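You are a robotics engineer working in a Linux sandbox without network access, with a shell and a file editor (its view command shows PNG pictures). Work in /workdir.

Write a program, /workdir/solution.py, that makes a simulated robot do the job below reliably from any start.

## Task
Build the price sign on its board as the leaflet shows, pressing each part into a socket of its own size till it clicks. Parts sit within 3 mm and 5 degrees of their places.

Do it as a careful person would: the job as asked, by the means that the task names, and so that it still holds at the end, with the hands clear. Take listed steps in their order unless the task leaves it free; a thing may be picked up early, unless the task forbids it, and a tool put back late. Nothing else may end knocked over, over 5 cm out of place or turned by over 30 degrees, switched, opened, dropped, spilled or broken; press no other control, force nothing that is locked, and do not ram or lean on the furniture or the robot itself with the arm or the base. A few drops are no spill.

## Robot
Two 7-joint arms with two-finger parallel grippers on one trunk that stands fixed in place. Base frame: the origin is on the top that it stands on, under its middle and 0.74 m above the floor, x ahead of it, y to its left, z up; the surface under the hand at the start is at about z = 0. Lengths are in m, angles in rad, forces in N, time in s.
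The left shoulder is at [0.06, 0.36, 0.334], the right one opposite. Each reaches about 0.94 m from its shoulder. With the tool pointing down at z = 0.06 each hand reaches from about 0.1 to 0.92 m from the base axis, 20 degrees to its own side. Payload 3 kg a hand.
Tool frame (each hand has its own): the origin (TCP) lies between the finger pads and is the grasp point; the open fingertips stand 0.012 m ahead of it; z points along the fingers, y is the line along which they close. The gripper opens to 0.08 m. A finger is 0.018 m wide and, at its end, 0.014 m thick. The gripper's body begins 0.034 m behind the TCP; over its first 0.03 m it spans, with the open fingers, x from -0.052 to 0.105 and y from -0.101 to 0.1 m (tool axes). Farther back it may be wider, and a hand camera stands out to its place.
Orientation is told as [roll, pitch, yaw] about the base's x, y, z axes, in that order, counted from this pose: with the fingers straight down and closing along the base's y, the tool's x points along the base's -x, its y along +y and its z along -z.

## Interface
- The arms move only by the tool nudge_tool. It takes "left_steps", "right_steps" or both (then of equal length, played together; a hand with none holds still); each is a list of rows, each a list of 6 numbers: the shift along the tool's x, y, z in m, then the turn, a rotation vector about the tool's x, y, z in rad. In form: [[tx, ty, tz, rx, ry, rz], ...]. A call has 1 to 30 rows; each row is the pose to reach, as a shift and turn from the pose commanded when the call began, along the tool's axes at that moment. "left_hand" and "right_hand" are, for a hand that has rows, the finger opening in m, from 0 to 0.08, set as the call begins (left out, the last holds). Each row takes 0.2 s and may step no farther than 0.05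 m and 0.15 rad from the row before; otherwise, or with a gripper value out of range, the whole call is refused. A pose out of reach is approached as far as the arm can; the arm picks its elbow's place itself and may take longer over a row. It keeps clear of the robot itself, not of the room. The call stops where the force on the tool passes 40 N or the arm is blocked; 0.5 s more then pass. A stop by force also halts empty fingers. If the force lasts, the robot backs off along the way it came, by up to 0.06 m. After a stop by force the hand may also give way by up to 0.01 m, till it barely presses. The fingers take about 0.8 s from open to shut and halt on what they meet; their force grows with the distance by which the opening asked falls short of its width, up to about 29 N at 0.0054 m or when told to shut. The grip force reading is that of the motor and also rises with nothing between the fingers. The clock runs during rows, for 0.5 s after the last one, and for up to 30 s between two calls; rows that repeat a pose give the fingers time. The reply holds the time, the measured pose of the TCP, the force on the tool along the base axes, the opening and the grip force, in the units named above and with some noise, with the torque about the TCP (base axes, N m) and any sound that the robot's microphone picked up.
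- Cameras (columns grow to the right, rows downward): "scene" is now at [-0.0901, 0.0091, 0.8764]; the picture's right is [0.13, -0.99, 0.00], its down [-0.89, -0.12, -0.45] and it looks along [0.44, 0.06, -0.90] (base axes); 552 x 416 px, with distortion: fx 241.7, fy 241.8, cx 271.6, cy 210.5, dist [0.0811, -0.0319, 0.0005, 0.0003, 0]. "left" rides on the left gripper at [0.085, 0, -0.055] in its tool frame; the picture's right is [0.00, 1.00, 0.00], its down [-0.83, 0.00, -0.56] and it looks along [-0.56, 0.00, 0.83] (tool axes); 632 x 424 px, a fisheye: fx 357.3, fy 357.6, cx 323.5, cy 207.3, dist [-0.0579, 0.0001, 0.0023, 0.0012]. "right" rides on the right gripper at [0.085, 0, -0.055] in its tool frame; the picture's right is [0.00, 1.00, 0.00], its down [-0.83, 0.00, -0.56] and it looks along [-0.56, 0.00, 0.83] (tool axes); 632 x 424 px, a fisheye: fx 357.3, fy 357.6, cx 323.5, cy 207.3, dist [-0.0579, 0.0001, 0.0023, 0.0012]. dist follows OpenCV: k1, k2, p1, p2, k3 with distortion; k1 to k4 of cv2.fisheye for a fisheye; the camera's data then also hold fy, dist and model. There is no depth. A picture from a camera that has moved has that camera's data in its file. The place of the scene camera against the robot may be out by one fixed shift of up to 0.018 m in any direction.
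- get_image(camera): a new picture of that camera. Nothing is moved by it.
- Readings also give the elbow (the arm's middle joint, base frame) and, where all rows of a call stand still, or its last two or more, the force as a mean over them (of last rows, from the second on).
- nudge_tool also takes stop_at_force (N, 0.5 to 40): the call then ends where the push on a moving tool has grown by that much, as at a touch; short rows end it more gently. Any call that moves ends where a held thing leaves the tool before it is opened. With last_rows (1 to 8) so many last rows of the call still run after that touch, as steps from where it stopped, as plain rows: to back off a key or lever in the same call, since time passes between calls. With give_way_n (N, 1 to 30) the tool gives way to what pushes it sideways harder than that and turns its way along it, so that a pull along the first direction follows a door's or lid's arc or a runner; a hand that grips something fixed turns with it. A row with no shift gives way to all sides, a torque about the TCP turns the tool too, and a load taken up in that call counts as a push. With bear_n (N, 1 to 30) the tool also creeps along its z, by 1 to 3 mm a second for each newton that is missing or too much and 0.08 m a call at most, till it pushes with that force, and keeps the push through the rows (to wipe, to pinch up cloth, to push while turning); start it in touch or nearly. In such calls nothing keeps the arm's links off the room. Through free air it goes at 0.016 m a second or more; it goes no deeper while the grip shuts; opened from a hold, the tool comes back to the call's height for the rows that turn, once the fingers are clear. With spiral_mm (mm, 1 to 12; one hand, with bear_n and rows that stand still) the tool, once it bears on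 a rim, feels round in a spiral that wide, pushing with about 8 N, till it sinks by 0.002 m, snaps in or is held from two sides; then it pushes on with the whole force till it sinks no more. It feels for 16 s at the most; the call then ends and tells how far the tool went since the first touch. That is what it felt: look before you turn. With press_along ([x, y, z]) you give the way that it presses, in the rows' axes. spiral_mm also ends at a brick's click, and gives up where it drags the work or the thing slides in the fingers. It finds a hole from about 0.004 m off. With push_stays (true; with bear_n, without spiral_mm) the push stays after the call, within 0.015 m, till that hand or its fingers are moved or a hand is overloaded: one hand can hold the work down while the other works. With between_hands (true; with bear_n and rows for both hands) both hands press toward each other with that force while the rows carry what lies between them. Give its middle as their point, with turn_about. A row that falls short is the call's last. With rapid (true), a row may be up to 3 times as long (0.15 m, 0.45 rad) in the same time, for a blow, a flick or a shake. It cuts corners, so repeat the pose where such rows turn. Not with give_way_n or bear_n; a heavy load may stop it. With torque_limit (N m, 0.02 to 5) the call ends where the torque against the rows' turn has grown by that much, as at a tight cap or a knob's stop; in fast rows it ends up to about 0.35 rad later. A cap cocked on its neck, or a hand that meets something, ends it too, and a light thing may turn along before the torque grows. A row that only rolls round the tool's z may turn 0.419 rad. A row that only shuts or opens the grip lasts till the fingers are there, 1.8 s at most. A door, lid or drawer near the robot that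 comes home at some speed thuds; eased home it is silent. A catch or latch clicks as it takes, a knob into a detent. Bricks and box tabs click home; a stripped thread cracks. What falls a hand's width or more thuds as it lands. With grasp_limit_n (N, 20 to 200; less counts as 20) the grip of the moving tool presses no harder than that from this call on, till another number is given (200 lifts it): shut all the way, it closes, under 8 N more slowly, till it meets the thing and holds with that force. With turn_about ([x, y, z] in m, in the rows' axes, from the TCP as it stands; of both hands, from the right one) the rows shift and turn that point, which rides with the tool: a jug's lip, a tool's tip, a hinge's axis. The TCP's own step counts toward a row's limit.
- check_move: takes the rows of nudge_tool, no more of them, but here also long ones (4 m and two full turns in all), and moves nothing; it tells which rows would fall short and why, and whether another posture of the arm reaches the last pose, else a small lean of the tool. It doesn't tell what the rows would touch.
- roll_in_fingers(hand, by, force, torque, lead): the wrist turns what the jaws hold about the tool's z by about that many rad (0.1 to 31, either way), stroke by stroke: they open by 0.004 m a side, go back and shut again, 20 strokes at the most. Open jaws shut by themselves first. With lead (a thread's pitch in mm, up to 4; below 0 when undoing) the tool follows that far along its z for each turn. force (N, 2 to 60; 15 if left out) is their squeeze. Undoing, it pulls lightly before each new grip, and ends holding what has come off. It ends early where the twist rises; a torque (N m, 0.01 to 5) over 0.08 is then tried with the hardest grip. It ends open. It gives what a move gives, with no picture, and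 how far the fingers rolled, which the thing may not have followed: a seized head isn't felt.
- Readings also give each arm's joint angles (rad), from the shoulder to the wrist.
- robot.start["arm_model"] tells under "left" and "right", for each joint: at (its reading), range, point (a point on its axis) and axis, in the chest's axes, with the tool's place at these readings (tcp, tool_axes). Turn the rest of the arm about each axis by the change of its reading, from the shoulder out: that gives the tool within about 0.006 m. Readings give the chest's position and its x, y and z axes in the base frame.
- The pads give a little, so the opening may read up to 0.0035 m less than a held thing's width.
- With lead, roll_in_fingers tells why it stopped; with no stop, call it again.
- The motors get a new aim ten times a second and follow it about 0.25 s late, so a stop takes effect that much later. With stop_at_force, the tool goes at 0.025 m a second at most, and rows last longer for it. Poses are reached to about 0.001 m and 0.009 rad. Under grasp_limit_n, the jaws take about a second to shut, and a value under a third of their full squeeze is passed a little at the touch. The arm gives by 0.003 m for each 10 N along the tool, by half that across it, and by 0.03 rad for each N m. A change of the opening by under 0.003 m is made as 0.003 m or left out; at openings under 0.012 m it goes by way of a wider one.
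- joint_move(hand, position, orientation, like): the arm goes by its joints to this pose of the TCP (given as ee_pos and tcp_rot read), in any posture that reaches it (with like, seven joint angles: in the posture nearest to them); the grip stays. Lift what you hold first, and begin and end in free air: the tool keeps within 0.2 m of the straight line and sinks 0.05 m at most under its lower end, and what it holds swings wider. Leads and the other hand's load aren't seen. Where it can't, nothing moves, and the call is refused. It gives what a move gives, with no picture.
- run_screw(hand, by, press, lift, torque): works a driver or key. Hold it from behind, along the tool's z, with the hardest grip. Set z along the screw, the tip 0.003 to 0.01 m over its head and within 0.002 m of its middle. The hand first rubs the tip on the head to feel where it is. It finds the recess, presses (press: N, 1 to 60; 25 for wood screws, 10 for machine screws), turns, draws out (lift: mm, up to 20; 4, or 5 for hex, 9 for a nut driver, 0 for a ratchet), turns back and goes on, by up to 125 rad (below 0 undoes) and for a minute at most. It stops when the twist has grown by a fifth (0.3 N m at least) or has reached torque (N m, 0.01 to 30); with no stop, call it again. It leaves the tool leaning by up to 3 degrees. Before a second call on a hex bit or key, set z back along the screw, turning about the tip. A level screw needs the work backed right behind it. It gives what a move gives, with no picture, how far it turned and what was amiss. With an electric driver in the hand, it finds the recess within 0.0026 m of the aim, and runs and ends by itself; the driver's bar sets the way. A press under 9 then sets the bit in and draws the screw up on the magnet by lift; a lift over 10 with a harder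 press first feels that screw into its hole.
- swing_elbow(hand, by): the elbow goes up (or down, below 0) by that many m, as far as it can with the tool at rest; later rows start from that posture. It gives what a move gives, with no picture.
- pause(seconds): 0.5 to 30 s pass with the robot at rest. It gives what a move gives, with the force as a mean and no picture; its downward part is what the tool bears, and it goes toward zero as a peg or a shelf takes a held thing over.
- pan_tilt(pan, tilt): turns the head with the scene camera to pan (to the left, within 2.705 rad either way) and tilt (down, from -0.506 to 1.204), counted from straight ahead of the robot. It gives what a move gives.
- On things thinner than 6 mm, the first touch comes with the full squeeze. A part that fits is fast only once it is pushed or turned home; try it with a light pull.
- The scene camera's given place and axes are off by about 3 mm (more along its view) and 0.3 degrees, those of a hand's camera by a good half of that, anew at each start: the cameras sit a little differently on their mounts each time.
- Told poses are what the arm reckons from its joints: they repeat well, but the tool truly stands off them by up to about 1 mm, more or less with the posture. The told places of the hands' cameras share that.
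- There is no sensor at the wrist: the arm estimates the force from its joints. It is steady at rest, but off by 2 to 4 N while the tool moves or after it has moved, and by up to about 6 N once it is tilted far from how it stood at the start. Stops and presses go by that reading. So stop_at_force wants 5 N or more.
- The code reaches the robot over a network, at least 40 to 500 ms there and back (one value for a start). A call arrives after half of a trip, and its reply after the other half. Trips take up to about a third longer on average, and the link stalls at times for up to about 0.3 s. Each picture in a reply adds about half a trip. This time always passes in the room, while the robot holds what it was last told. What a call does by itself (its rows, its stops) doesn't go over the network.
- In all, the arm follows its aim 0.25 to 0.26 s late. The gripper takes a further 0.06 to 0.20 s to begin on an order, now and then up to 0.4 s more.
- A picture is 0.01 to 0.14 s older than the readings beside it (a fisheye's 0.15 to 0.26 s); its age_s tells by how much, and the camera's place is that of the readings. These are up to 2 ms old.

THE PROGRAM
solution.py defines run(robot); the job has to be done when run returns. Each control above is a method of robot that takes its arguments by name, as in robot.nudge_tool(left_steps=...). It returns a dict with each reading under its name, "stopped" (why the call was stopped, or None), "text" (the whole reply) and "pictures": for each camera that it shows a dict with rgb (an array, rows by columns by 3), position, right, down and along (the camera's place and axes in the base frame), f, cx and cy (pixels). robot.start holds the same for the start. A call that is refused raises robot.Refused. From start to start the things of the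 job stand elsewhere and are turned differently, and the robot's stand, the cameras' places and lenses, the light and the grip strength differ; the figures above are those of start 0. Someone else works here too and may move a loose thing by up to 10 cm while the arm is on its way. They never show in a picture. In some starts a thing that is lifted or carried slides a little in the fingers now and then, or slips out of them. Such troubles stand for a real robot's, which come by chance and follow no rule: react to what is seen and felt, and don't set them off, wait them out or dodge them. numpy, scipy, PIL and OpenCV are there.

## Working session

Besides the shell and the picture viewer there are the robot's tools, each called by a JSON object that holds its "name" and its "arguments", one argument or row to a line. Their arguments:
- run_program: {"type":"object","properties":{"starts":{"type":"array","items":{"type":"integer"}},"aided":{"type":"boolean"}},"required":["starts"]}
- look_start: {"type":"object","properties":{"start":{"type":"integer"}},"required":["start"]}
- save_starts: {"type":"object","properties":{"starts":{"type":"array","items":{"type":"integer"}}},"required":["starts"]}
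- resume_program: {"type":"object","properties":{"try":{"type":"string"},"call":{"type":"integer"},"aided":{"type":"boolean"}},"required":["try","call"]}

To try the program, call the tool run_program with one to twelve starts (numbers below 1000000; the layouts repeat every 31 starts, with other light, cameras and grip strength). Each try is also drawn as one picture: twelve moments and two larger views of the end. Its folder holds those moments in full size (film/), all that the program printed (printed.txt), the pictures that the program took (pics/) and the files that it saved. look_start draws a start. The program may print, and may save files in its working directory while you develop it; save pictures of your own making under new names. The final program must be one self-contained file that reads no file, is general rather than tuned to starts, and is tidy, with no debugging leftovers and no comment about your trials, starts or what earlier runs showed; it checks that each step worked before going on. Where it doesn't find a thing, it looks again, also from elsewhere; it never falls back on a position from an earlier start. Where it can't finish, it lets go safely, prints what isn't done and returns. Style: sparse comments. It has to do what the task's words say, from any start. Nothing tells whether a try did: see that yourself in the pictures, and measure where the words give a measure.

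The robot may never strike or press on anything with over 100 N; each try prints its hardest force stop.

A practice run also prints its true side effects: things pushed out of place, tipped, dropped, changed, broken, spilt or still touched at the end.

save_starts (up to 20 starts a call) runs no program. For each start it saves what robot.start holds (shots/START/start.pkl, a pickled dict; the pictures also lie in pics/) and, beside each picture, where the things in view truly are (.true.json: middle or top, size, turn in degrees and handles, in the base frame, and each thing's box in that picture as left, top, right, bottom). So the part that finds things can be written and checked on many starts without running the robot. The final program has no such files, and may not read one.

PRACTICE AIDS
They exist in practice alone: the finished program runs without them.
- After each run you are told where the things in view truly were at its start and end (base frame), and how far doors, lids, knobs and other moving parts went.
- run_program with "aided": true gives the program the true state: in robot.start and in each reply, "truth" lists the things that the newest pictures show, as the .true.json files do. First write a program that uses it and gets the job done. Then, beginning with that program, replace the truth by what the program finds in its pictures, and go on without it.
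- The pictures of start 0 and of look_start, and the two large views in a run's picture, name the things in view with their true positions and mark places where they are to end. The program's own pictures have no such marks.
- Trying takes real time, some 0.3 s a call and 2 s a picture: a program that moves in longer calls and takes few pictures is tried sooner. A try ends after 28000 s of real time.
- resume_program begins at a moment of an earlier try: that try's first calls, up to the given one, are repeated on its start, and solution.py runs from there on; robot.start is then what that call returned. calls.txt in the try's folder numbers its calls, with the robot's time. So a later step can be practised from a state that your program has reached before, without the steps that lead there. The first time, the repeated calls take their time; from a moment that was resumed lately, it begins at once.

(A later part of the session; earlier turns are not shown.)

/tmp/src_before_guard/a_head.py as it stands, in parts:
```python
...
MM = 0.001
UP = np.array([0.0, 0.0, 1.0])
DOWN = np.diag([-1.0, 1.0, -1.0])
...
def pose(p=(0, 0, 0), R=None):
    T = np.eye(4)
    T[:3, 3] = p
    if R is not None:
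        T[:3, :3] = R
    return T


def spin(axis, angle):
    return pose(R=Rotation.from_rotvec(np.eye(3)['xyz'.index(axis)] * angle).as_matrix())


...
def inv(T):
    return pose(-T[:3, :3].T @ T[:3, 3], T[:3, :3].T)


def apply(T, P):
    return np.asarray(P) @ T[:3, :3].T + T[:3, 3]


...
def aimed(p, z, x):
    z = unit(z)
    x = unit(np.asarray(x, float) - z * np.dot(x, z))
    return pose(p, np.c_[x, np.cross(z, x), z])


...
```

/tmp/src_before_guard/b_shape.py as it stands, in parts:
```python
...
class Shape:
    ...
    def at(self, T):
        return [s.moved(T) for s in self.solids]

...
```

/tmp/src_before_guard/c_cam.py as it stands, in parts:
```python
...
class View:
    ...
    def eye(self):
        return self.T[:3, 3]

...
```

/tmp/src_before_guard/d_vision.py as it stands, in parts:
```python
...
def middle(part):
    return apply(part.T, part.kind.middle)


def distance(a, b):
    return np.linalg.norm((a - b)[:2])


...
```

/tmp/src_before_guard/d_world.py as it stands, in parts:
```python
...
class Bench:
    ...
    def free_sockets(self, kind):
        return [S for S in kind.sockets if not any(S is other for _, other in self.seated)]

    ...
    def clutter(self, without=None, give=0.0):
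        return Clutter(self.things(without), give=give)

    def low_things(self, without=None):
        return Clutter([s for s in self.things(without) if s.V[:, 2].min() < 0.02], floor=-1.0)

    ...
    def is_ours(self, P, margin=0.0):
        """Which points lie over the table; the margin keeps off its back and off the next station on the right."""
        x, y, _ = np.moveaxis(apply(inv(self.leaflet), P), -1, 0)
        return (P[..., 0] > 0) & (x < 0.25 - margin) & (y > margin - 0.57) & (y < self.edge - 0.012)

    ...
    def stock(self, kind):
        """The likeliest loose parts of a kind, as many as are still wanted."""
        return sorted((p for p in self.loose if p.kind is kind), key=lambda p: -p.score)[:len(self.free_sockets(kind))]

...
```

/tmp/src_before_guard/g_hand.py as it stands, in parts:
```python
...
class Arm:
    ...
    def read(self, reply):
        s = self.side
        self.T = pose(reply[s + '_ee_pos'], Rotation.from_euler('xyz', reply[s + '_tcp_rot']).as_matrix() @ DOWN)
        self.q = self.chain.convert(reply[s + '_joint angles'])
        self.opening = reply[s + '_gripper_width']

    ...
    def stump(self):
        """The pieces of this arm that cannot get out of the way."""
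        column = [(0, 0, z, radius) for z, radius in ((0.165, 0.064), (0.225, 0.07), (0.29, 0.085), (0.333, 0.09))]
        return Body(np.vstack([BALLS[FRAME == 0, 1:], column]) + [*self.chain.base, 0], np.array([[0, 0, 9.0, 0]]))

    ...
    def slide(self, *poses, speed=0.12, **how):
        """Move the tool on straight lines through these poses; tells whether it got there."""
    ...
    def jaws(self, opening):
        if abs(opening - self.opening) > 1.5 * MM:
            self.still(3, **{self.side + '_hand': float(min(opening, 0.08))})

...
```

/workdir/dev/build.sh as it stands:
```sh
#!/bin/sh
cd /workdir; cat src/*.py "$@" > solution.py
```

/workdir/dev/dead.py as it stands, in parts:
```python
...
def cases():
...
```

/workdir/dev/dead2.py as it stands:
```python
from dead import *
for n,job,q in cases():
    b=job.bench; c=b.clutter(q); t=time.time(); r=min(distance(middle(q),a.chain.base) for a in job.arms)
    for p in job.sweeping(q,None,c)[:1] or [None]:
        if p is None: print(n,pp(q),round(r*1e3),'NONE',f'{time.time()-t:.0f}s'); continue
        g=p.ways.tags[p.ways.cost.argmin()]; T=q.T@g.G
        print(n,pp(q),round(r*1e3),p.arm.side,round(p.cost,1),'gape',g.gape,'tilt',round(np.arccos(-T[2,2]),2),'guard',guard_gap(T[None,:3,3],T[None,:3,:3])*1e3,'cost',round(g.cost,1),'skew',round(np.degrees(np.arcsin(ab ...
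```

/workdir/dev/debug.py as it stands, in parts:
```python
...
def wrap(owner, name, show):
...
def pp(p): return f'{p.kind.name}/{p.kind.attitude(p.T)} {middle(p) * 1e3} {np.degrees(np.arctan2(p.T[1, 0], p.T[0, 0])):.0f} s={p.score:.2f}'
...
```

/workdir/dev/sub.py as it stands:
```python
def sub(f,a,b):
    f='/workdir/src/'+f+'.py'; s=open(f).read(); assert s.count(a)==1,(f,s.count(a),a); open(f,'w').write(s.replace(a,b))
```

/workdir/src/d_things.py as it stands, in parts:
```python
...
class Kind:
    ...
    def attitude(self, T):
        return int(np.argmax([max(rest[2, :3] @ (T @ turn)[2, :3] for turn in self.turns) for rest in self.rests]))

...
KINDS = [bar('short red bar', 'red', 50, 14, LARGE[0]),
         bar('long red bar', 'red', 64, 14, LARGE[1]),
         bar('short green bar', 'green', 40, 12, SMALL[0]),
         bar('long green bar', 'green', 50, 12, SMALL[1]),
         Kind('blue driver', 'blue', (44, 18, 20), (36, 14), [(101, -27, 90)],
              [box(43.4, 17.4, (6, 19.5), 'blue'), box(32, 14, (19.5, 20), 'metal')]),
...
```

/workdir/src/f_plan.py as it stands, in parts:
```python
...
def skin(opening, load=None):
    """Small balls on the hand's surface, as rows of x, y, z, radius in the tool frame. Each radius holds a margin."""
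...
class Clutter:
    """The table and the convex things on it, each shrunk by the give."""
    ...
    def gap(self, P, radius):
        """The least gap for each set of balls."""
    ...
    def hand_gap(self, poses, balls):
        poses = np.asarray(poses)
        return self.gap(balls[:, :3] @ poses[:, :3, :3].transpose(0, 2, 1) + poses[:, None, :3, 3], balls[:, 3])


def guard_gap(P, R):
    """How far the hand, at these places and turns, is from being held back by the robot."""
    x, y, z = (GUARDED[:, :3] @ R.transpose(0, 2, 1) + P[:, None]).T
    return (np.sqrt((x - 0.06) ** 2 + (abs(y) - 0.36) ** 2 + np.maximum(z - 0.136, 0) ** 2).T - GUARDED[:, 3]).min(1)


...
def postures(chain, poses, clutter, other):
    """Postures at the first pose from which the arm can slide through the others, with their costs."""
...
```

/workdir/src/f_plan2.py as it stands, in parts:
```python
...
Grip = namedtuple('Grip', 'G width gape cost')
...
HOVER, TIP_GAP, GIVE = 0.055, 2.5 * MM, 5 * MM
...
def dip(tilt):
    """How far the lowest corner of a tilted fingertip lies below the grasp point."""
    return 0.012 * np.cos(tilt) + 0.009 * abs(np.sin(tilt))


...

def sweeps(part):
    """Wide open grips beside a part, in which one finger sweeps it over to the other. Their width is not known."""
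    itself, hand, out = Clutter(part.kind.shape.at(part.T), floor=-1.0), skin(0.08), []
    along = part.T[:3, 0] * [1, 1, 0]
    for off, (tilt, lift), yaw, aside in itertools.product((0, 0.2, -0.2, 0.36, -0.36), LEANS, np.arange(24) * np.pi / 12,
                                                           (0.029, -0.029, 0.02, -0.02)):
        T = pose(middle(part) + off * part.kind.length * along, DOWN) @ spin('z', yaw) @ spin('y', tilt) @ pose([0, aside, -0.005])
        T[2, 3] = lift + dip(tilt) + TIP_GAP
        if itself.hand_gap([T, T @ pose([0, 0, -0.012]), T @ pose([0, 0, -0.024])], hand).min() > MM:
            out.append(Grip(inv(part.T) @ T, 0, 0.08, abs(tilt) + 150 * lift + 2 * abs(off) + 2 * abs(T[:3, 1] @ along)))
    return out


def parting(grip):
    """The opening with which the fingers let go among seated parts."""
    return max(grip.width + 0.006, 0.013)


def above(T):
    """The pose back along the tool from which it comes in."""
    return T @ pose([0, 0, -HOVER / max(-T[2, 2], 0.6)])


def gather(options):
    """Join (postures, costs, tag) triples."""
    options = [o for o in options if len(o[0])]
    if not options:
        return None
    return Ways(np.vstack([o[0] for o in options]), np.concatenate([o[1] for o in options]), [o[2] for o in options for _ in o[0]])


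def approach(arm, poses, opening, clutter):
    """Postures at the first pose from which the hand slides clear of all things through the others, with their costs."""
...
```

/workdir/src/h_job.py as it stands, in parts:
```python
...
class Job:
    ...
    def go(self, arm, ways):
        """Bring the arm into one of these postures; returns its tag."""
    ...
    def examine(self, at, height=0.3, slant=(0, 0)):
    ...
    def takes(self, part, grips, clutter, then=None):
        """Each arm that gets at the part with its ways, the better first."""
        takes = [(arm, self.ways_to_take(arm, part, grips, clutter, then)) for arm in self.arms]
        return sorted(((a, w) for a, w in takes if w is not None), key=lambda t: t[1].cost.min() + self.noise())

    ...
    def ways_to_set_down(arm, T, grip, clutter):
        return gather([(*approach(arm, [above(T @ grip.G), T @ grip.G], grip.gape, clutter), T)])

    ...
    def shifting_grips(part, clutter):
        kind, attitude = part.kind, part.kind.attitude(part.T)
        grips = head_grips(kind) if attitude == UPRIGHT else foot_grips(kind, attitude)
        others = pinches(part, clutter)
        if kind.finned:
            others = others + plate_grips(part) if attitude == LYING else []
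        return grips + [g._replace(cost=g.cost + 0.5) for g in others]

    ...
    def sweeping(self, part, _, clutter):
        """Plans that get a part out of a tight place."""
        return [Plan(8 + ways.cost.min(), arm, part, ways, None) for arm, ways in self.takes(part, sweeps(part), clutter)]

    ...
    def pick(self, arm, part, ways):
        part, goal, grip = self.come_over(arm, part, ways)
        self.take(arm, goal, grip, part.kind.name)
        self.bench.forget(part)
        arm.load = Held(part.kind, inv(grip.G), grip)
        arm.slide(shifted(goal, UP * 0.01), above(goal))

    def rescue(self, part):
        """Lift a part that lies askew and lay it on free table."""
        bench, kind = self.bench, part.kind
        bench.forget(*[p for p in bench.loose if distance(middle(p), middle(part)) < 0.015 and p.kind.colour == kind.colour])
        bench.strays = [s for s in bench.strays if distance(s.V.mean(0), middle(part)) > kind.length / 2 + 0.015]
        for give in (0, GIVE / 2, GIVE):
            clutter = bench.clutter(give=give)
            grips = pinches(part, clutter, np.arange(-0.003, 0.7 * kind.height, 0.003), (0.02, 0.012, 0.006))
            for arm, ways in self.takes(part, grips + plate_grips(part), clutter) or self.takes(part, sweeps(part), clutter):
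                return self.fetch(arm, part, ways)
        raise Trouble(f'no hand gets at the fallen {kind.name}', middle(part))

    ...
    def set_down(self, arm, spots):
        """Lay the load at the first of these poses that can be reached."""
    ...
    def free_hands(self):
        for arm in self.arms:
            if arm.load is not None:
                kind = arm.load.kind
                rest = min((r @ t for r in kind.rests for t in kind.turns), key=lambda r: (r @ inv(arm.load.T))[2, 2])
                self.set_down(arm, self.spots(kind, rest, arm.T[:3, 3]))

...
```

View /workdir/dev/m0.png

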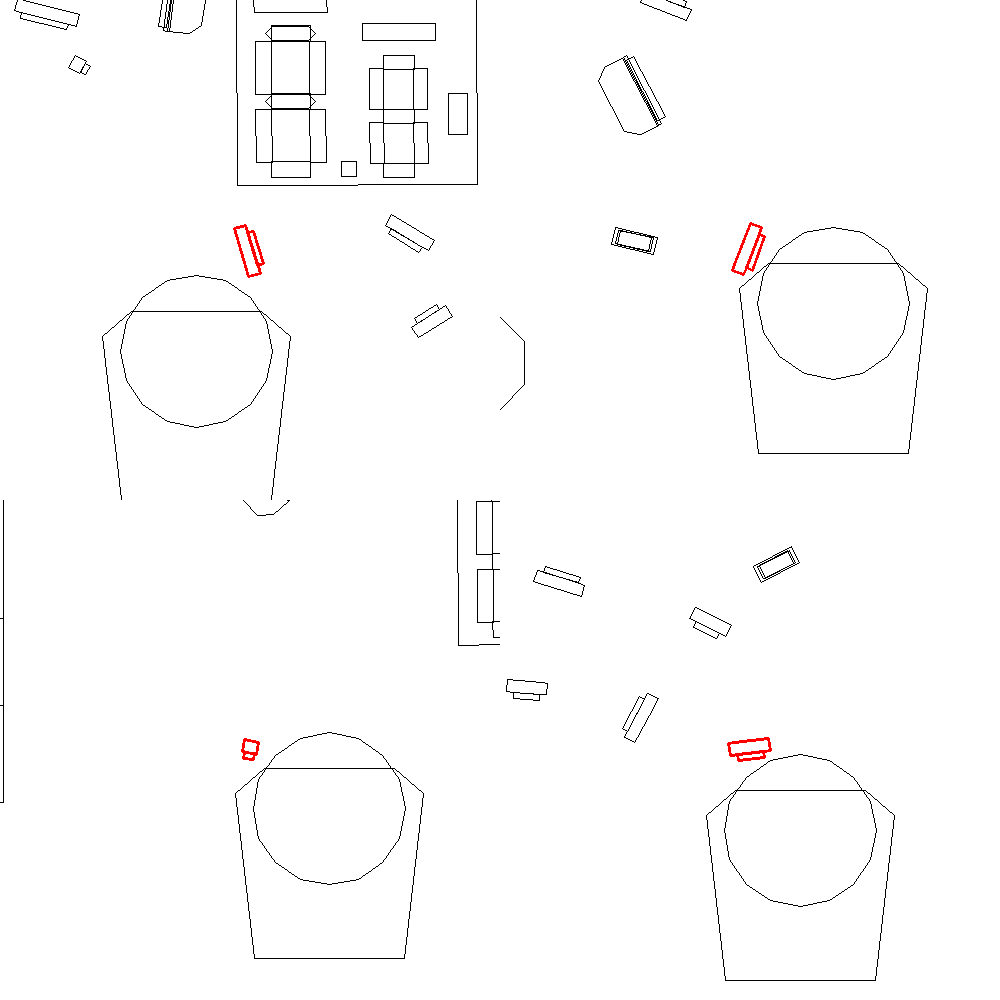

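```bash
cd /workdir/dev; cat > dead4.py <<'E'
from dead import *
for i,(n,job,q) in enumerate(cases()):
    if i not in (0,3,4,7,8,9): continue
    b=job.bench; c=b.clutter(q); itself, hand = Clutter(q.kind.shape.at(q.T), floor=-1.0), skin(0.08); along=q.T[:3,0]*[1,1,0]
    rng=np.random.default_rng(0); N=60000
    off=rng.uniform(-.45,.45,N); tilt=rng.uniform(-0.6,1.1,N); yaw=rng.uniform(0,2*np.pi,N); aside=rng.uniform(-.032,.032,N); up=rng.uniform(0,0.006,N); fw=rng.uniform(-0.011,-0.003,N)
    R=DOWN@Rotation.from_euler('ZY',np.c_[yaw,tilt]).as_matrix(); T=np.tile(np.eye(4),(N,1,1)); T[:,:3,:3]=R
    T[:,:3,3]=middle(q)+off[:,None]*q.kind.length*along+R[:,:,1]*aside[:,None]+R[:,:,2]*fw[:,None]; T[:,2,3]=up+dip(tilt)+TIP_GAP
    g=guard_gap(T[:,:3,3],R); k=np.where(g>-0.008)[0]
    k=k[np.concatenate([itself.hand_gap(T[j],hand) for j in np.array_split(k,40)])>0.5*MM]
    h=np.concatenate([c.hand_gap(T[j],hand) for j in np.array_split(k,40)])
    s=np.minimum(h+0.003,g[k]); o=np.argsort(-s)[:4]
    print(n,pp(q))
    for j,hh in zip(k[o],h[o]): print('   guard %.1f gap %.1f off %.2f tilt %.2f aside %.0f up %.1f fw %.0f skew %.0f'%(g[j]*1e3,hh*1e3,off[j],tilt[j],aside[j]*1e3,up[j]*1e3,fw[j]*1e3,np.degrees(np.arcsin(abs(T[j,:3,1]@along)))),[len(postures(a.chain,[above(T[j]),T[j]],c,a.other.stump())[0]) for a in job.arms])
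E
python3 dead4.py
```

```text
10 short red bar/0 [161.02 306.29   7.  ] -163 s=0.73
   guard 7.8 gap 1.4 off -0.43 tilt 0.84 aside -5 up 3.0 fw -4 skew 8 [53, 0]
   guard 5.8 gap 1.3 off -0.36 tilt 0.83 aside 1 up 2.6 fw -10 skew 2 [56, 0]
   guard 4.1 gap 0.7 off -0.45 tilt 0.59 aside -17 up 1.9 fw -10 skew 4 [2, 15]
   guard 3.5 gap 2.1 off -0.45 tilt -0.32 aside 24 up 5.8 fw -9 skew 25 [11, 20]
18 short green bar/0 [ 111.61 -275.19    6.  ] -82 s=1.00
   guard 9.5 gap 6.1 off -0.40 tilt 0.92 aside -29 up 5.4 fw -6 skew 17 [16, 33]
   guard 10.3 gap 5.9 off -0.33 tilt 0.93 aside -28 up 5.4 fw -10 skew 16 [0, 32]
   guard 8.0 gap 2.9 off -0.38 tilt 0.93 aside -19 up 2.1 fw -10 skew 21 [0, 28]
   guard 9.8 gap 2.8 off -0.42 tilt 0.96 aside -16 up 4.0 fw -9 skew 20 [0, 27]
24 yellow dot/0 [119.52 275.39   7.  ] 73 s=1.00
   guard 6.3 gap 4.5 off -0.28 tilt 0.96 aside 30 up 5.3 fw -7 skew 29 [33, 0]
   guard 5.4 gap 2.6 off -0.44 tilt 0.94 aside 22 up 2.1 fw -11 skew 38 [31, 35]
   guard 4.8 gap 3.6 off -0.29 tilt 0.96 aside 28 up 4.7 fw -11 skew 49 [35, 49]
   guard 4.8 gap 3.4 off -0.29 tilt 0.95 aside 21 up 5.4 fw -10 skew 29 [33, 0]
9 long green bar/0 [ 113.07 -276.37    6.  ] 159 s=1.00
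   guard 9.8 gap 0.2 off -0.45 tilt 1.02 aside 28 up 5.9 fw -10 skew 35 [0, 48]
   guard 3.1 gap 2.0 off -0.41 tilt 0.92 aside 31 up 3.5 fw -6 skew 48 [0, 48]
   guard 3.0 gap 3.7 off -0.38 tilt 0.97 aside 22 up 5.9 fw -9 skew 33 [0, 48]
   guard 2.5 gap 1.5 off -0.34 tilt 0.97 aside 30 up 3.2 fw -4 skew 31 [0, 50]
25 yellow dot/0 [118.95 439.12   7.  ] 80 s=1.00
   guard 3.9 gap 0.3 off 0.33 tilt 1.00 aside -29 up 4.3 fw -9 skew 17 [56, 0]
   guard 3.1 gap 0.3 off 0.32 tilt 0.98 aside -25 up 5.7 fw -10 skew 7 [48, 0]
   guard 4.8 gap -0.1 off 0.25 tilt 1.00 aside -26 up 3.8 fw -10 skew 2 [52, 0]
   guard 4.6 gap -0.5 off 0.40 tilt 1.02 aside -24 up 5.1 fw -11 skew 16 [46, 0]
27 short green bar/0 [ 140.77 -309.94    6.  ] 98 s=1.00
   guard 4.1 gap 0.3 off 0.33 tilt 1.00 aside -29 up 4.3 fw -9 skew 34 [0, 42]
   guard 1.1 gap 4.0 off 0.33 tilt 0.94 aside -26 up 4.4 fw -10 skew 34 [0, 44]
   guard 0.8 gap -1.9 off 0.41 tilt 1.01 aside 3 up 3.2 fw -11 skew 66 [0, 44]
   guard 2.6 gap -2.4 off 0.33 tilt 1.02 aside -21 up 2.9 fw -10 skew 33 [0, 39]
```

```bash
cd /workdir/dev; python3 - <<'E'
from sub import sub
f='/workdir/src/f_plan2.py'; s=open(f).read()
a=s.index('def sweeps(part)'); b=s.index('def parting(grip)')
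s=s[:a]+'''def sweeps(part, clutter, rng, count=40000):
    """Wide open grips beside a part, in which one finger sweeps it over to the other. Their width is not known."""
    P, along, hand = apply(part.T, part.kind.cloud[0][::6]), part.T[:3, 0] * [1, 1, 0], skin(0.08)
    yaw, tilt, off, aside, back, up = rng.uniform([0, -0.5, -0.45, -0.032, -0.011, 0], [2 * np.pi, 1.05, 0.45, 0.032, -0.003, 0.006], (count, 6)).T
    T = np.tile(np.eye(4), (count, 1, 1))
    T[:, :3, :3] = R = DOWN @ Rotation.from_euler('ZY', np.c_[yaw, tilt]).as_matrix()
    T[:, :3, 3] = middle(part) + np.outer(off * part.kind.length, along) + aside[:, None] * R[:, :, 1] + back[:, None] * R[:, :, 2]
    T[:, 2, 3] = P[:, 2].min() + up + dip(tilt) + TIP_GAP
    T = T[guard_gap(T[:, :3, 3], R) > 0][:2500]
    for things in (Clutter(part.kind.shape.at(part.T), floor=-1.0), clutter):
        T = T[[things.hand_gap([S], hand)[0] > 0.5 * MM for S in T]]
    x, _, z = ((P - T[:, None, :3, 3]) @ T[:, :3, :3]).T
    bite = ((abs(x) < 0.008) & (abs(z - 0.003) < 0.008)).mean(0) * part.kind.length / 0.016
    return [Grip(inv(part.T) @ S, 0, 0.08, 1 + S[2, 2] + 2 * abs(S[:3, 1] @ along) + 0.3 / b) for S, b in zip(T, bite) if b > 0.06]


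'''+s[b:]
open(f,'w').write(s)
sub('h_job','self.takes(part, sweeps(part), clutter)]','self.takes(part, sweeps(part, clutter, self.rng), clutter)]')
sub('h_job','self.takes(part, sweeps(part), clutter):','self.takes(part, sweeps(part, clutter, self.rng), clutter):')
E
python3 dead2.py
```

```text
10 short red bar/0 [161.02 306.29   7.  ] -163 s=0.73 114 right 12.1 gape 0.08 tilt 0.59 guard [7.08] cost 1.6 skew 1 1s
4 short green bar/0 [ 179.23 -339.85    6.  ] 35 s=1.00 121 right 9.9 gape 0.08 tilt 0.82 guard [15.3] cost 1.1 skew 0 1s
10 short red bar/0 [186.88 284.36   7.  ] -133 s=1.00 148 right 11.8 gape 0.08 tilt 0.51 guard [8.34] cost 1.7 skew 28 1s
18 short green bar/0 [ 111.61 -275.19    6.  ] -82 s=1.00 99 right 13.7 gape 0.08 tilt 0.93 guard [3.27] cost 2.6 skew 43 1s
24 yellow dot/0 [119.52 275.39   7.  ] 73 s=1.00 103 left 13.8 gape 0.08 tilt 0.95 guard [5.48] cost 3.1 skew 20 2s
26 short red bar/0 [ 45.26 249.72   7.  ] -34 s=1.00 111 left 11.7 gape 0.08 tilt 0.91 guard [9.84] cost 2.0 skew 15 2s
30 short green bar/0 [ 154.47 -313.96    6.  ] -58 s=1.00 105 right 14.0 gape 0.08 tilt 0.85 guard [2.74] cost 2.7 skew 45 1s
9 long green bar/0 [ 113.07 -276.37    6.  ] 159 s=1.00 99 right 14.7 gape 0.08 tilt 0.91 guard [1.73] cost 3.1 skew 40 1s
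25 yellow dot/0 [118.95 439.12   7.  ] 80 s=1.00 99 left 14.2 gape 0.08 tilt 0.97 guard [3.54] cost 3.4 skew 2 0s
27 short green bar/0 [ 140.77 -309.94    6.  ] 98 s=1.00 95 right 14.5 gape 0.08 tilt 0.96 guard [0.09] cost 2.6 skew 33 0s
29 long red bar/0 [163.39 332.38   7.  ] -87 s=1.00 107 left 11.8 gape 0.08 tilt 0.91 guard [8.4] cost 2.2 skew 30 1s
29 long green bar/0 [  89.68 -253.99    6.  ] -49 s=1.00 110 right 12.7 gape 0.08 tilt 0.96 guard [8.85] cost 3.0 skew 78 3s
```

```bash
cd /workdir/dev; cat > probe_foot.py <<'E'


_free, _stock = Bench.free_sockets, Bench.stock
def _shove(job, kind, rng):
    b = job.bench
    for attempt in range(200):
        arm0 = job.arms[rng.integers(2)]; base = arm0.chain.base * [1, 1, 0]; phi = arm0.chain.sign * rng.uniform(-1.3, 1.0)
        radial = np.array([np.cos(phi), np.sin(phi), 0]); part = b.stock(kind)[rng.integers(len(b.stock(kind)))]
        spot = pose(base + 0.175 * radial) @ spin('z', rng.uniform(0, 7)) @ kind.rests[kind.attitude(part.T)]
        c = b.clutter(part); V = apply(spot, kind.cloud[0][::20])
        if not b.is_ours(V).all() or b.low_things(part).gap(np.linspace(V, V - 0.04 * radial, 4), np.zeros(len(V))).min() < 0.004: continue
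        def tool(r): return aimed(base + r * radial + UP * (dip(0.93) + 0.005), -UP, -radial) @ spin('y', 0.93)
        if tool(0.2)[:3, 2] @ radial > 0: 
            def tool(r): return aimed(base + r * radial + UP * (dip(0.93) + 0.005), -UP, radial) @ spin('y', 0.93)
        push = [(a, gather([(*approach(a, [above(tool(0.225)), tool(0.225), tool(0.119)], 0.0, c), None)])) for a in job.arms]
        push = [(a, w) for a, w in push if w is not None]
        if not push: continue
        for arm, ways in job.takes(part, job.shifting_grips(part, c), c):
            grip = ways.tags[ways.cost.argmin()]; own = np.array([t is grip for t in ways.tags])
            if job.ways_to_set_down(arm, spot, grip, c) is None: continue
            job.pick(arm, part, gather([(ways.Q[own], ways.cost[own], grip)])); job.set_down(arm, [spot])
            a, w = push[0]; job.go(a, w); a.jaws(0.0); a.slide(tool(0.225)); a.slide(tool(rng.uniform(0.112, 0.125)), stop_at_force=10); a.slide(above(a.T))
            b.loose = [p for p in b.loose if distance(middle(p), spot[:3, 3]) > 0.02]
            job.examine(base + 0.11 * radial, 0.3, 0.3 * radial[:2])
            p = min((p for p in b.loose if p.kind is kind), key=lambda p: distance(middle(p), base))
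            print('shoved', pp(p), 'r', round(distance(middle(p), base) * 1e3), 'radial', round(np.degrees(phi)))
            return base + 0.11 * radial
_build = Job.build
def build(self, kind):
    if kind.finned: return
    rng = np.random.default_rng(int(abs(self.bench.board[0, 3]) * 1e5) + KINDS.index(kind))
    try: at = _shove(self, kind, rng)
    except Trouble as t: print('shove', t); self.free_hands(); return
    if at is None: return
    one = _free(self.bench, kind)[:1]
    Bench.free_sockets = lambda b, k: [S for S in _free(b, k) if k is not kind or S is one[0]]
    Bench.stock = lambda b, k: _stock(b, k) if k is not kind else sorted((p for p in b.loose if p.kind is k), key=lambda p: distance(middle(p), at))[:1]
    _build(self, kind); print(kind.name, 'left', len(self.bench.free_sockets(kind)))
    Bench.free_sockets, Bench.stock = _free, _stock
Job.build = build
wrap(Job, 'fetch', lambda r, *a: 'done')
E
cd ..; dev/build.sh dev/logged.py dev/debug.py dev/probe_foot.py; python3 -c "import solution"
```

```text
(no output)
```

{"name": "run_program", "arguments": {
  "starts": [10,4,9,25],
  "aided": true
}}

```text
start 10: the program ran to its end; ended at 645 s after 328 calls; force stops 0; side effects: none; picture: runs/030_start10/film.png
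truly, at the start (base frame, m): sign board middle [0.325, 0.2, 0.012], turned -90.0 degrees; short red bar middle [0.267, 0.438, 0.007], turned 40.0 degrees; short red bar middle [0.204, 0.373, 0.007], turned -152.0 degrees; short red bar middle [0.229, 0.502, 0.007], turned -137.0 degrees; long red bar middle [0.474, 0.151, 0.007], turned 64.0 degrees; long red bar middle [0.397, 0.512, 0.007], turned 166.0 degrees; long red bar middle [0.473, 0.5, 0.007], turned 36.0 degrees; long red bar middle [0.467, 0.264, 0.007], turned 150.0 degrees; short green bar middle [0.382, -0.095, 0.006], turned 168.0 degrees; short green bar middle [0.384, 0.027, 0.006], turned 76.0 degrees; short green bar middle [0.094, 0.127, 0.006], turned -57.0 degrees; long green bar middle [0.464, 0.072, 0.006], turned 148.0 degrees; long green bar middle [0.23, -0.079, 0.006], turned -102.0 degrees; long green bar middle [0.177, 0.149, 0.006], turned 149.0 degrees; long green bar middle [0.51, -0.214, 0.006], turned 151.0 degrees; yellow dot middle [0.346, 0.476, 0.007], turned -120.0 degrees
truly, at the end (base frame, m): sign board middle [0.324, 0.199, 0.012], turned -90.0 degrees; short red bar middle [0.267, 0.438, 0.007], turned 40.0 degrees; short red bar middle [0.204, 0.373, 0.007], turned -152.0 degrees; short red bar middle [0.235, 0.572, 0.007], turned -139.0 degrees; long red bar middle [0.474, 0.151, 0.007], turned 64.0 degrees; long red bar middle [0.397, 0.512, 0.007], turned 166.0 degrees; long red bar middle [0.473, 0.5, 0.007], turned 36.0 degrees; long red bar middle [0.329, -0.19, 0.007], turned 90.0 degrees; short green bar middle [0.382, -0.095, 0.006], turned 168.0 degrees; short green bar middle [0.384, 0.027, 0.006], turned 76.0 degrees; short green bar middle [0.241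, 0.157, 0.027], turned 90.0 degrees; long green bar middle [0.355, -0.252, 0.006], turned 135.0 degrees; long green bar middle [0.268, 0.179, 0.027], turned 90.0 degrees; long green bar middle [0.177, 0.149, 0.006], turned 149.0 degrees; long green bar middle [0.51, -0.214, 0.006], turned 151.0 degrees; yellow dot middle [0.346, 0.476, 0.007], turned -120.0 degrees
shove ('the short red bar is not where it was', array([0.23, 0.5 , 0.01]))
shove the left arm found no way
shoved short green bar/0 [ 154.35 -291.13    6.  ] 55 s=0.72 r 117 radial 48
short green bar left 0
shoved long green bar/0 [ 174.33 -282.44    6.  ] 16 s=0.77 r 138 radial 47
long green bar left 0
shoved blue driver/1 [ 124.57 -292.26   10.  ] -138 s=0.55 r 94 radial 43
blue driver left 0
shove the right arm found no way
Not done: 3 x short red bar, 4 x long red bar, 2 x short green bar, 3 x long green bar, 1 x yellow dot, 2 x visor

start 4: the program ran to its end; ended at 762 s after 423 calls; force stops 0; side effects: none; picture: runs/030_start4/film.png
truly, at the start (base frame, m): sign board middle [0.295, 0.003, 0.012], turned -90.0 degrees; short red bar middle [0.288, 0.215, 0.007], turned -7.0 degrees; short red bar middle [0.148, 0.127, 0.007], turned 62.0 degrees; short red bar middle [0.459, -0.017, 0.007], turned 72.0 degrees; long red bar middle [0.366, 0.215, 0.007], turned -137.0 degrees; long red bar middle [0.068, 0.171, 0.007], turned -58.0 degrees; long red bar middle [0.447, 0.322, 0.007], turned -17.0 degrees; long red bar middle [0.497, 0.09, 0.007], turned 161.0 degrees; short green bar middle [0.293, -0.192, 0.006], turned -24.0 degrees; short green bar middle [0.464, -0.398, 0.006], turned 98.0 degrees; short green bar middle [0.266, -0.374, 0.006], turned 5.0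 degrees; long green bar middle [0.09, -0.065, 0.006], turned -32.0 degrees; long green bar middle [0.439, -0.305, 0.006], turned -17.0 degrees; long green bar middle [0.437, -0.214, 0.006], turned -122.0 degrees; long green bar middle [0.457, -0.136, 0.006], turned 54.0 degrees; yellow dot middle [0.267, 0.338, 0.007], turned -28.0 degrees
truly, at the end (base frame, m): sign board middle [0.294, 0.003, 0.012], turned -89.0 degrees; short red bar middle [0.288, 0.215, 0.007], turned -7.0 degrees; short red bar middle [0.148, 0.127, 0.007], turned 62.0 degrees; short red bar middle [0.211, 0.067, 0.027], turned 91.0 degrees; long red bar middle [0.366, 0.215, 0.007], turned -137.0 degrees; long red bar middle [0.245, 0.095, 0.027], turned -89.0 degrees; long red bar middle [0.446, 0.226, 0.007], turned -180.0 degrees; long red bar middle [0.497, 0.09, 0.007], turned 161.0 degrees; short green bar middle [0.293, -0.192, 0.006], turned -24.0 degrees; short green bar middle [0.212, -0.041, 0.027], turned -90.0 degrees; short green bar middle [0.266, -0.374, 0.006], turned 5.0 degrees; long green bar middle [0.239, -0.018, 0.027], turned -89.0 degrees; long green bar middle [0.439, -0.305, 0.006], turned -17.0 degrees; long green bar middle [0.437, -0.214, 0.006], turned -122.0 degrees; long green bar middle [0.457, -0.136, 0.006], turned 54.0 degrees; yellow dot middle [0.451, 0.139, 0.007], turned 90.0 degrees
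shoved short red bar/0 [ 141.01 -242.26    7.  ] -120 s=0.76 r 143 radial 44
short red bar left 0
shoved long red bar/0 [196.61 331.8    7.  ] 173 s=0.67 r 139 radial -23
long red bar left 0
shoved short green bar/0 [178.82 326.09   6.  ] 33 s=0.82 r 124 radial -23
Trying again: there is no place for the short green bar
short green bar left 0
shoved long green bar/0 [ 176.1  -454.73    6.  ] -35 s=0.81 r 150 radial -30
long green bar left 0
shoved blue driver/1 [154.29 341.06  10.  ] 73 s=0.56 r 96 radial -17
Trying again: no hand gets at the blue driver
Trying again: no hand gets at the blue driver
Trying again: the fingers did not get hold of the blue driver
Trying again: the fingers did not get hold of the blue driver
Trying again: the fingers did not get hold of the blue driver
Trying again: no hand gets at the blue driver
blue driver left 0
shove there is no place for the yellow dot
Not done: 2 x short red bar, 3 x long red bar, 2 x short green bar, 3 x long green bar, 1 x yellow dot, 2 x visor

start 9: the program ran to its end; ended at 1024 s after 509 calls; force stops 0; side effects: none; picture: runs/030_start9/film.png
truly, at the start (base frame, m): sign board middle [0.21, 0.135, 0.012], turned -76.0 degrees; short red bar middle [0.33, 0.334, 0.007], turned 71.0 degrees; short red bar middle [0.256, 0.368, 0.007], turned 62.0 degrees; short red bar middle [0.344, 0.532, 0.007], turned -142.0 degrees; long red bar middle [0.472, 0.143, 0.007], turned -91.0 degrees; long red bar middle [0.405, 0.406, 0.007], turned 101.0 degrees; long red bar middle [0.365, 0.172, 0.007], turned -173.0 degrees; long red bar middle [0.261, 0.479, 0.007], turned 99.0 degrees; short green bar middle [0.273, -0.084, 0.006], turned -163.0 degrees; short green bar middle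 [0.39, -0.006, 0.006], turned 69.0 degrees; short green bar middle [0.403, -0.266, 0.006], turned -69.0 degrees; long green bar middle [0.36, -0.193, 0.006], turned -21.0 degrees; long green bar middle [0.558, -0.208, 0.006], turned -26.0 degrees; long green bar middle [0.446, 0.071, 0.006], turned -69.0 degrees; long green bar middle [0.208, -0.248, 0.006], turned -85.0 degrees; yellow dot middle [0.432, 0.484, 0.007], turned -118.0 degrees
truly, at the end (base frame, m): sign board middle [0.229, 0.124, 0.012], turned -87.0 degrees; short red bar middle [0.36, 0.332, 0.007], turned 0.0 degrees; short red bar middle [0.256, 0.368, 0.007], turned 62.0 degrees; short red bar middle [0.344, 0.532, 0.007], turned -142.0 degrees; long red bar middle [0.472, 0.143, 0.007], turned -91.0 degrees; long red bar middle [0.177, 0.214, 0.027], turned 93.0 degrees; long red bar middle [0.365, 0.172, 0.007], turned -173.0 degrees; short green bar middle [0.242, -0.061, 0.006], turned -91.0 degrees; short green bar middle [0.39, -0.006, 0.006], turned 69.0 degrees; short green bar middle [0.148, 0.078, 0.027], turned 93.0 degrees; long green bar middle [0.36, -0.193, 0.006], turned -21.0 degrees; long green bar middle [0.558, -0.208, 0.006], turned -26.0 degrees; long green bar middle [0.18, -0.059, 0.006], turned 90.0 degrees; long green bar middle [0.208, -0.249, 0.006], turned -84.0 degrees; yellow dot middle [0.149, -0.35, 0.007], turned -77.0 degrees; blue driver middle [0.098, -0.262, 0.009], turned 58.0 degrees
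shove there is no place for the short red bar
shoved long red bar/0 [ 153.   -353.75    7.  ] 139 s=0.67 r 93 radial 2
Trying again: the long red bar slipped out
long red bar left 0
shoved short green bar/0 [ 155.11 -321.91    6.  ] -80 s=0.75 r 102 radial 15
short green bar left 0
shove the left arm found no way
shoved blue driver/0 [ 118.15 -277.14    8.7 ] -33 s=0.67 r 101 radial 58
Trying again: the fingers did not get hold of the blue driver
Trying again: the fingers did not get hold of the blue driver
Trying again: the fingers did not get hold of the blue driver
Trying again: the fingers did not get hold of the blue driver
Trying again: the fingers did not get hold of the blue driver
Trying again: the fingers did not get hold of the blue driver
Trying again: the fingers did not get hold of the blue driver
Trying again: the fingers did not get hold of the blue driver
Trying again: the fingers did not get hold of the blue driver
Trying again: no hand gets at the fallen blue driver
Trying again: the fingers did not get hold of the blue driver
Trying again: the fingers missed the blue driver
blue driver left 1
shoved yellow dot/0 [ 164.11 -335.42    7.  ] -137 s=0.67 r 107 radial 4
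Trying again: the fingers missed the yellow dot
Trying again: no hand gets at the yellow dot
Trying again: no hand gets at the yellow dot
Trying again: no hand gets at the yellow dot
Trying again: no hand gets at the yellow dot
Trying again: no hand gets at the yellow dot
Trying again: no hand gets at the yellow dot
Trying again: no hand gets at the yellow dot
Trying again: no hand gets at the yellow dot
Trying again: no hand gets at the yellow dot
Trying again: no hand gets at the yellow dot
Trying again: no hand gets at the yellow dot
yellow dot left 1
Not done: 3 x short red bar, 3 x long red bar, 2 x short green bar, 4 x long green bar, 1 x blue driver, 1 x yellow dot, 2 x visor

start 25: the program ran to its end; ended at 1115 s after 530 calls; force stops 0; side effects: none; picture: runs/030_start25/film.png
truly, at the start (base frame, m): sign board middle [0.324, 0.111, 0.012], turned -90.0 degrees; short red bar middle [0.292, 0.405, 0.007], turned 39.0 degrees; short red bar middle [0.341, 0.516, 0.007], turned 15.0 degrees; short red bar middle [0.179, 0.131, 0.007], turned -87.0 degrees; long red bar middle [0.466, 0.054, 0.007], turned -42.0 degrees; long red bar middle [0.257, 0.329, 0.007], turned -52.0 degrees; long red bar middle [0.45, 0.299, 0.007], turned 128.0 degrees; long red bar middle [0.549, 0.354, 0.007], turned 159.0 degrees; short green bar middle [0.284, -0.252, 0.006], turned -153.0 degrees; short green bar middle [0.323, -0.142, 0.006], turned -98.0 degrees; short green bar middle [0.49, -0.171, 0.006], turned -30.0 degrees; long green bar middle [0.195, -0.104, 0.006], turned -139.0 degrees; long green bar middle [0.264, -0.119, 0.006], turned 160.0 degrees; long green bar middle [0.09, 0.111, 0.006], turned -115.0 degrees; long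 green bar middle [0.173, -0.181, 0.006], turned -48.0 degrees; blue driver middle [0.375, -0.144, 0.01], turned 152.0 degrees
truly, at the end (base frame, m): sign board middle [0.324, 0.111, 0.012], turned -90.0 degrees; short red bar middle [0.241, 0.176, 0.027], turned 91.0 degrees; short red bar middle [0.341, 0.516, 0.007], turned 15.0 degrees; short red bar middle [0.179, 0.131, 0.007], turned -87.0 degrees; long red bar middle [0.466, 0.054, 0.007], turned -42.0 degrees; long red bar middle [0.257, 0.329, 0.007], turned -52.0 degrees; long red bar middle [0.14, -0.3, 0.007], turned 42.0 degrees; long red bar middle [0.549, 0.354, 0.007], turned 159.0 degrees; short green bar middle [0.241, 0.068, 0.027], turned 90.0 degrees; short green bar middle [0.389, -0.24, 0.006], turned 0.0 degrees; short green bar middle [0.49, -0.171, 0.006], turned -30.0 degrees; long green bar middle [0.195, -0.104, 0.006], turned -139.0 degrees; long green bar middle [0.264, -0.119, 0.006], turned 160.0 degrees; long green bar middle [0.09, 0.111, 0.006], turned -115.0 degrees; long green bar middle [0.268, 0.09, 0.027], turned -90.0 degrees; yellow dot middle [0.242, 0.118, 0.027], turned -179.0 degrees
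shoved short red bar/0 [ 168.69 -286.46    7.  ] -121 s=0.71 r 131 radial 19
short red bar left 0
shoved long red bar/0 [ 159.32 -373.71    7.  ] -94 s=0.68 r 100 radial -4
Trying again: the fingers missed the long red bar
Trying again: the fingers did not get hold of the long red bar
Trying again: no hand gets at the long red bar
Trying again: the fingers did not get hold of the long red bar
Trying again: the fingers missed the long red bar
Trying again: the fingers missed the long red bar
Trying again: the fingers did not get hold of the long red bar
Trying again: the fingers missed the long red bar
Trying again: the fingers missed the long red bar
Trying again: the fingers did not get hold of the long red bar
Trying again: the fingers did not get hold of the long red bar
Trying again: the fingers did not get hold of the long red bar
long red bar left 1
shoved short green bar/0 [ 199.06 -310.68    6.  ] -169 s=0.78 r 148 radial 10
short green bar left 0
shoved long green bar/0 [ 204.59 -359.2     6.  ] 6 s=0.74 r 145 radial 10
long green bar left 0
shoved blue driver/1 [ 152.51 -348.9    10.  ] -172 s=0.57 r 93 radial 9
blue driver left 0
shoved yellow dot/0 [203.32 370.66   7.  ] 82 s=0.56 r 144 radial 4
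yellow dot left 0
Not done: 2 x short red bar, 4 x long red bar, 2 x short green bar, 3 x long green bar, 2 x visor
```

```bash
cd /workdir; cat dev/show.py; grep -n -E 'choose|TROUBLE|out of reach' runs/030_start25/log.txt | sed -E 's/q=\[[^]]*\]//; s/\{.(left|right)_steps.: //; s/out of reach, approached as far as the arm can//' | cut -c1-330 | sed -n 3,60p
```

```text
import sys,re
f=sys.argv[1]; pat=sys.argv[2]; b=int(sys.argv[3]) if len(sys.argv)>3 else 0; a=int(sys.argv[4]) if len(sys.argv)>4 else 0
L=[re.sub(r' +',' ',re.sub(r'stops so far: \d+, the hardest at \d+ N','',l.rstrip())) for l in open(f'/workdir/runs/{f}/log.txt')]
L=[re.sub(r"'orientation': \[[^\]]*\]|'press_along': \[[^\]]*\]|'hand': |'position': |_tool",'',l) for l in L]
if re.fullmatch(r'\d+-\d+',pat):
    lo,hi=map(int,pat.split('-')); n=0
    for l in L:
        m=re.match(r'(\d+) \[',l); n=int(m[1]) if m else n
        if lo<=n<=hi: print(l[:420])
else:
    last=-9
    for i,l in enumerate(L):
        if re.search(pat,l):
            if i-b>last+1 and (a or b): print('--')
            for j in range(max(i-b,last+1),min(i+a+1,len(L))): print(L[j][:420]); last=j
89:   # choose (0.0s) ==== left cost 1.36 short red bar/0 [ 417.08 -215.07    7.  ] 135 s=0.69 spot None
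160:112 [306] nudge_tool '5 rows to [66.6   0.28 89.18  0.03 -1.   -0.03]', 'stop_at_force': 10} -> t=247.7 p=[ 179.4 -368.1   19.9]  F=[1.6, 1.2, 2.4] w=0.0 g=27.5  right hand : row 5 (row 5: the arm would meet the robot's body; short by 0.006 m and 0.0 rad)
168:   # choose (1.2s) ==== right cost 10.71 long red bar/0 [ 159.32 -373.71    7.  ] -94 s=0.68 spot [ 390.   -254.88    7.      0.   2221.44 2221.44]
178:   # pick TROUBLE ('the fingers missed the long red bar', array([ 0.17, -0.37,  0.02]))
179:   # mount TROUBLE ('the fingers missed the long red bar', array([ 0.17, -0.37,  0.02]))
186:   # choose (0.6s) ==== right cost 14.63 long red bar/0 [ 155.05 -374.64    7.  ] -93 s=0.68 spot None
192:   # fetch TROUBLE ('the fingers did not get hold of the long red bar', array([ 0.16, -0.37,  0.01]))
193:   # mount TROUBLE ('the fingers did not get hold of the long red bar', array([ 0.16, -0.37,  0.01]))
199:   # choose TROUBLE ('no hand gets at the long red bar', array([ 0.15, -0.35,  0.01]))
200:   # mount TROUBLE ('no hand gets at the long red bar', array([ 0.15, -0.35,  0.01]))
206:   # choose (0.9s) ==== right cost 18.75 long red bar/0 [ 154.99 -352.54    7.  ] -78 s=0.66 spot None
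212:   # fetch TROUBLE ('the fingers did not get hold of the long red bar', array([ 0.15, -0.35,  0.01]))
213:   # mount TROUBLE ('the fingers did not get hold of the long red bar', array([ 0.15, -0.35,  0.01]))
219:   # choose (1.3s) ==== right cost 10.67 long red bar/0 [ 158.62 -336.08    7.  ] -68 s=0.64 spot [ 390.   -254.88    7.      0.   2221.44 2221.44]
230:   # pick TROUBLE ('the fingers missed the long red bar', array([ 0.17, -0.33,  0.02]))
231:   # mount TROUBLE ('the fingers missed the long red bar', array([ 0.17, -0.33,  0.02]))
238:   # choose (2.4s) ==== right cost 13.59 long red bar/0 [ 158.75 -336.75    7.  ] -68 s=0.66 spot [ 420.   -230.88    7.   1570.8     0.      0.  ]
249:   # pick TROUBLE ('the fingers missed the long red bar', array([ 0.17, -0.33,  0.02]))
250:   # mount TROUBLE ('the fingers missed the long red bar', array([ 0.17, -0.33,  0.02]))
274:   # fetch TROUBLE ('the fingers did not get hold of the long red bar', array([ 0.16, -0.34,  0.01]))
275:   # rescue TROUBLE ('the fingers did not get hold of the long red bar', array([ 0.16, -0.34,  0.01]))
294:   # choose (0.9s) ==== right cost 10.39 long red bar/0 [ 151.64 -315.72    7.  ] -57 s=0.76 spot [  428.49  -221.37     7.     729.01 -1759.99 -1759.99]
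300:195 [507] nudge_tool '2 rows to [-0.32  0.24 34.36 -1.41 -3.01  3.46]', 'stop_at_force': 12} -> t=420.3 p=[ 164.  -308.6   22.3]  F=[0.2, 2.7, 3.0] w=0.0655 g=0.0  right hand : row 2 (row 2: the arm would meet the robot's body; short by 0.003 m and 0.0 rad)
302:   # pick TROUBLE ('the fingers missed the long red bar', array([ 0.16, -0.31,  0.02]))
303:   # mount TROUBLE ('the fingers missed the long red bar', array([ 0.16, -0.31,  0.02]))
310:   # choose (2.6s) ==== right cost 13.04 long red bar/0 [ 151.68 -316.56    7.  ] -57 s=0.70 spot [  372.    -242.88     7.    1209.2  -1209.2  -1209.2 ]
316:204 [528] nudge_tool '2 rows to [-0.42 -0.23 34.98 -0.88 -7.   -1.97]', 'stop_at_force': 12} -> t=439.9 p=[ 164.  -309.5   22.5]  F=[1.4, 0.8, 3.8] w=0.0655 g=0.1  right hand : row 2 (row 2: the arm would meet the robot's body; short by 0.003 m and 0.0 rad)
318:   # pick TROUBLE ('the fingers missed the long red bar', array([ 0.16, -0.31,  0.02]))
319:   # mount TROUBLE ('the fingers missed the long red bar', array([ 0.16, -0.31,  0.02]))
326:   # choose (2.5s) ==== right cost 13.56 long red bar/0 [ 151.81 -316.48    7.  ] -57 s=0.71 spot None
332:   # fetch TROUBLE ('the fingers did not get hold of the long red bar', array([ 0.15, -0.32,  0.01]))
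333:   # mount TROUBLE ('the fingers did not get hold of the long red bar', array([ 0.15, -0.32,  0.01]))
352:   # choose (1.1s) ==== right cost 14.37 long red bar/0 [ 139.45 -299.67    7.  ] -48 s=0.77 spot None
354:225 [584] nudge_tool '4 rows to [ 0.51  0.13 91.83 -0.18  3.4  -1.19]', 'stop_at_force': 7} -> t=486.5 p=[ 190.4 -298.7   39.5]  F=[1.0, 1.7, 0.5] w=0.0799 g=0.1  right hand : row 3 (row 3: the arm would meet the robot's body; short by 0.007 m and 0.0 rad)
356:   # fetch TROUBLE ('the fingers did not get hold of the long red bar', array([ 0.14, -0.3 ,  0.01]))
357:   # mount TROUBLE ('the fingers did not get hold of the long red bar', array([ 0.14, -0.3 ,  0.01]))
379:241 [633] nudge_tool '4 rows to [ 0.04 -0.27 92.01  1.02 -0.61  0.64]', 'stop_at_force': 7} -> t=525.0 p=[ 157.3 -293.3   23.6]  F=[2.6, -1.1, -1.3] w=0.0799 g=0.1  left hand : row 4 (row 4: the arm would meet the robot's body; short by 0.004 m and 0.0 rad)
381:   # fetch TROUBLE ('the fingers did not get hold of the long red bar', array([ 0.14, -0.3 ,  0.01]))
382:   # rescue TROUBLE ('the fingers did not get hold of the long red bar', array([ 0.14, -0.3 ,  0.01]))
418:   # choose (0.7s) ==== left cost 4.71 short green bar/0 [ 199.06 -310.68    6.  ] -169 s=0.78 spot [ 390.   -230.88    6.   1570.8     0.      0.  ]
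444:   # choose (0.0s) ==== left cost 1.17 short green bar/0 [ 284.07 -252.39    6.  ] -155 s=0.57 spot None
517:343 [825] nudge_tool '5 rows to [65.96 -0.4  88.63  3.31 -0.02  4.25]', 'stop_at_force': 10} -> t=739.7 p=[ 180.1 -340.3   19.9]  F=[2.6, -1.4, 1.0] w=0.0 g=27.4  left hand : row 5 (row 5: the arm would meet the robot's body; short by 0.007 m and 0.0 rad)
527:   # choose (0.9s) ==== left cost 4.91 long green bar/0 [ 204.59 -359.2     6.  ] 6 s=0.74 spot [ 300.   -200.88    6.   1570.8     0.      0.  ]
550:   # choose (0.0s) ==== left cost 0.98 long green bar/0 [ 300.43 -210.84    6.  ] -0 s=0.66 spot None
620:416 [1019] nudge_tool '5 rows to [63.62 -0.18 85.66  2.46 -0.    1.15]', 'stop_at_force': 10} -> t=894.4 p=[ 188.8 -339.5   19.7]  F=[2.1, 0.5, -0.2] w=0.0 g=27.5 stopped in row 5 (left hand): the force on the tool changed by as much as was asked; the commanded pose now lies on the row's line, as far along as the tool got le
630:   # choose (1.2s) ==== right cost 8.89 blue driver/1 [ 152.51 -348.9    10.  ] -172 s=0.57 spot [  330.    -152.88     0.      -0.      -0.   -2356.19]
650:   # choose (0.0s) ==== left cost 0.73 blue driver/1 [ 337.67 -145.15   10.  ] -136 s=0.73 spot None
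709:   # choose (0.8s) ==== left cost 5.49 yellow dot/0 [203.32 370.66   7.  ] 82 s=0.56 spot [ 180.     39.12    7.   1570.8     0.      0.  ]
731:   # choose (0.0s) ==== left cost 2.87 yellow dot/0 [180.02  30.34   7.  ] -1 s=0.53 spot None
```

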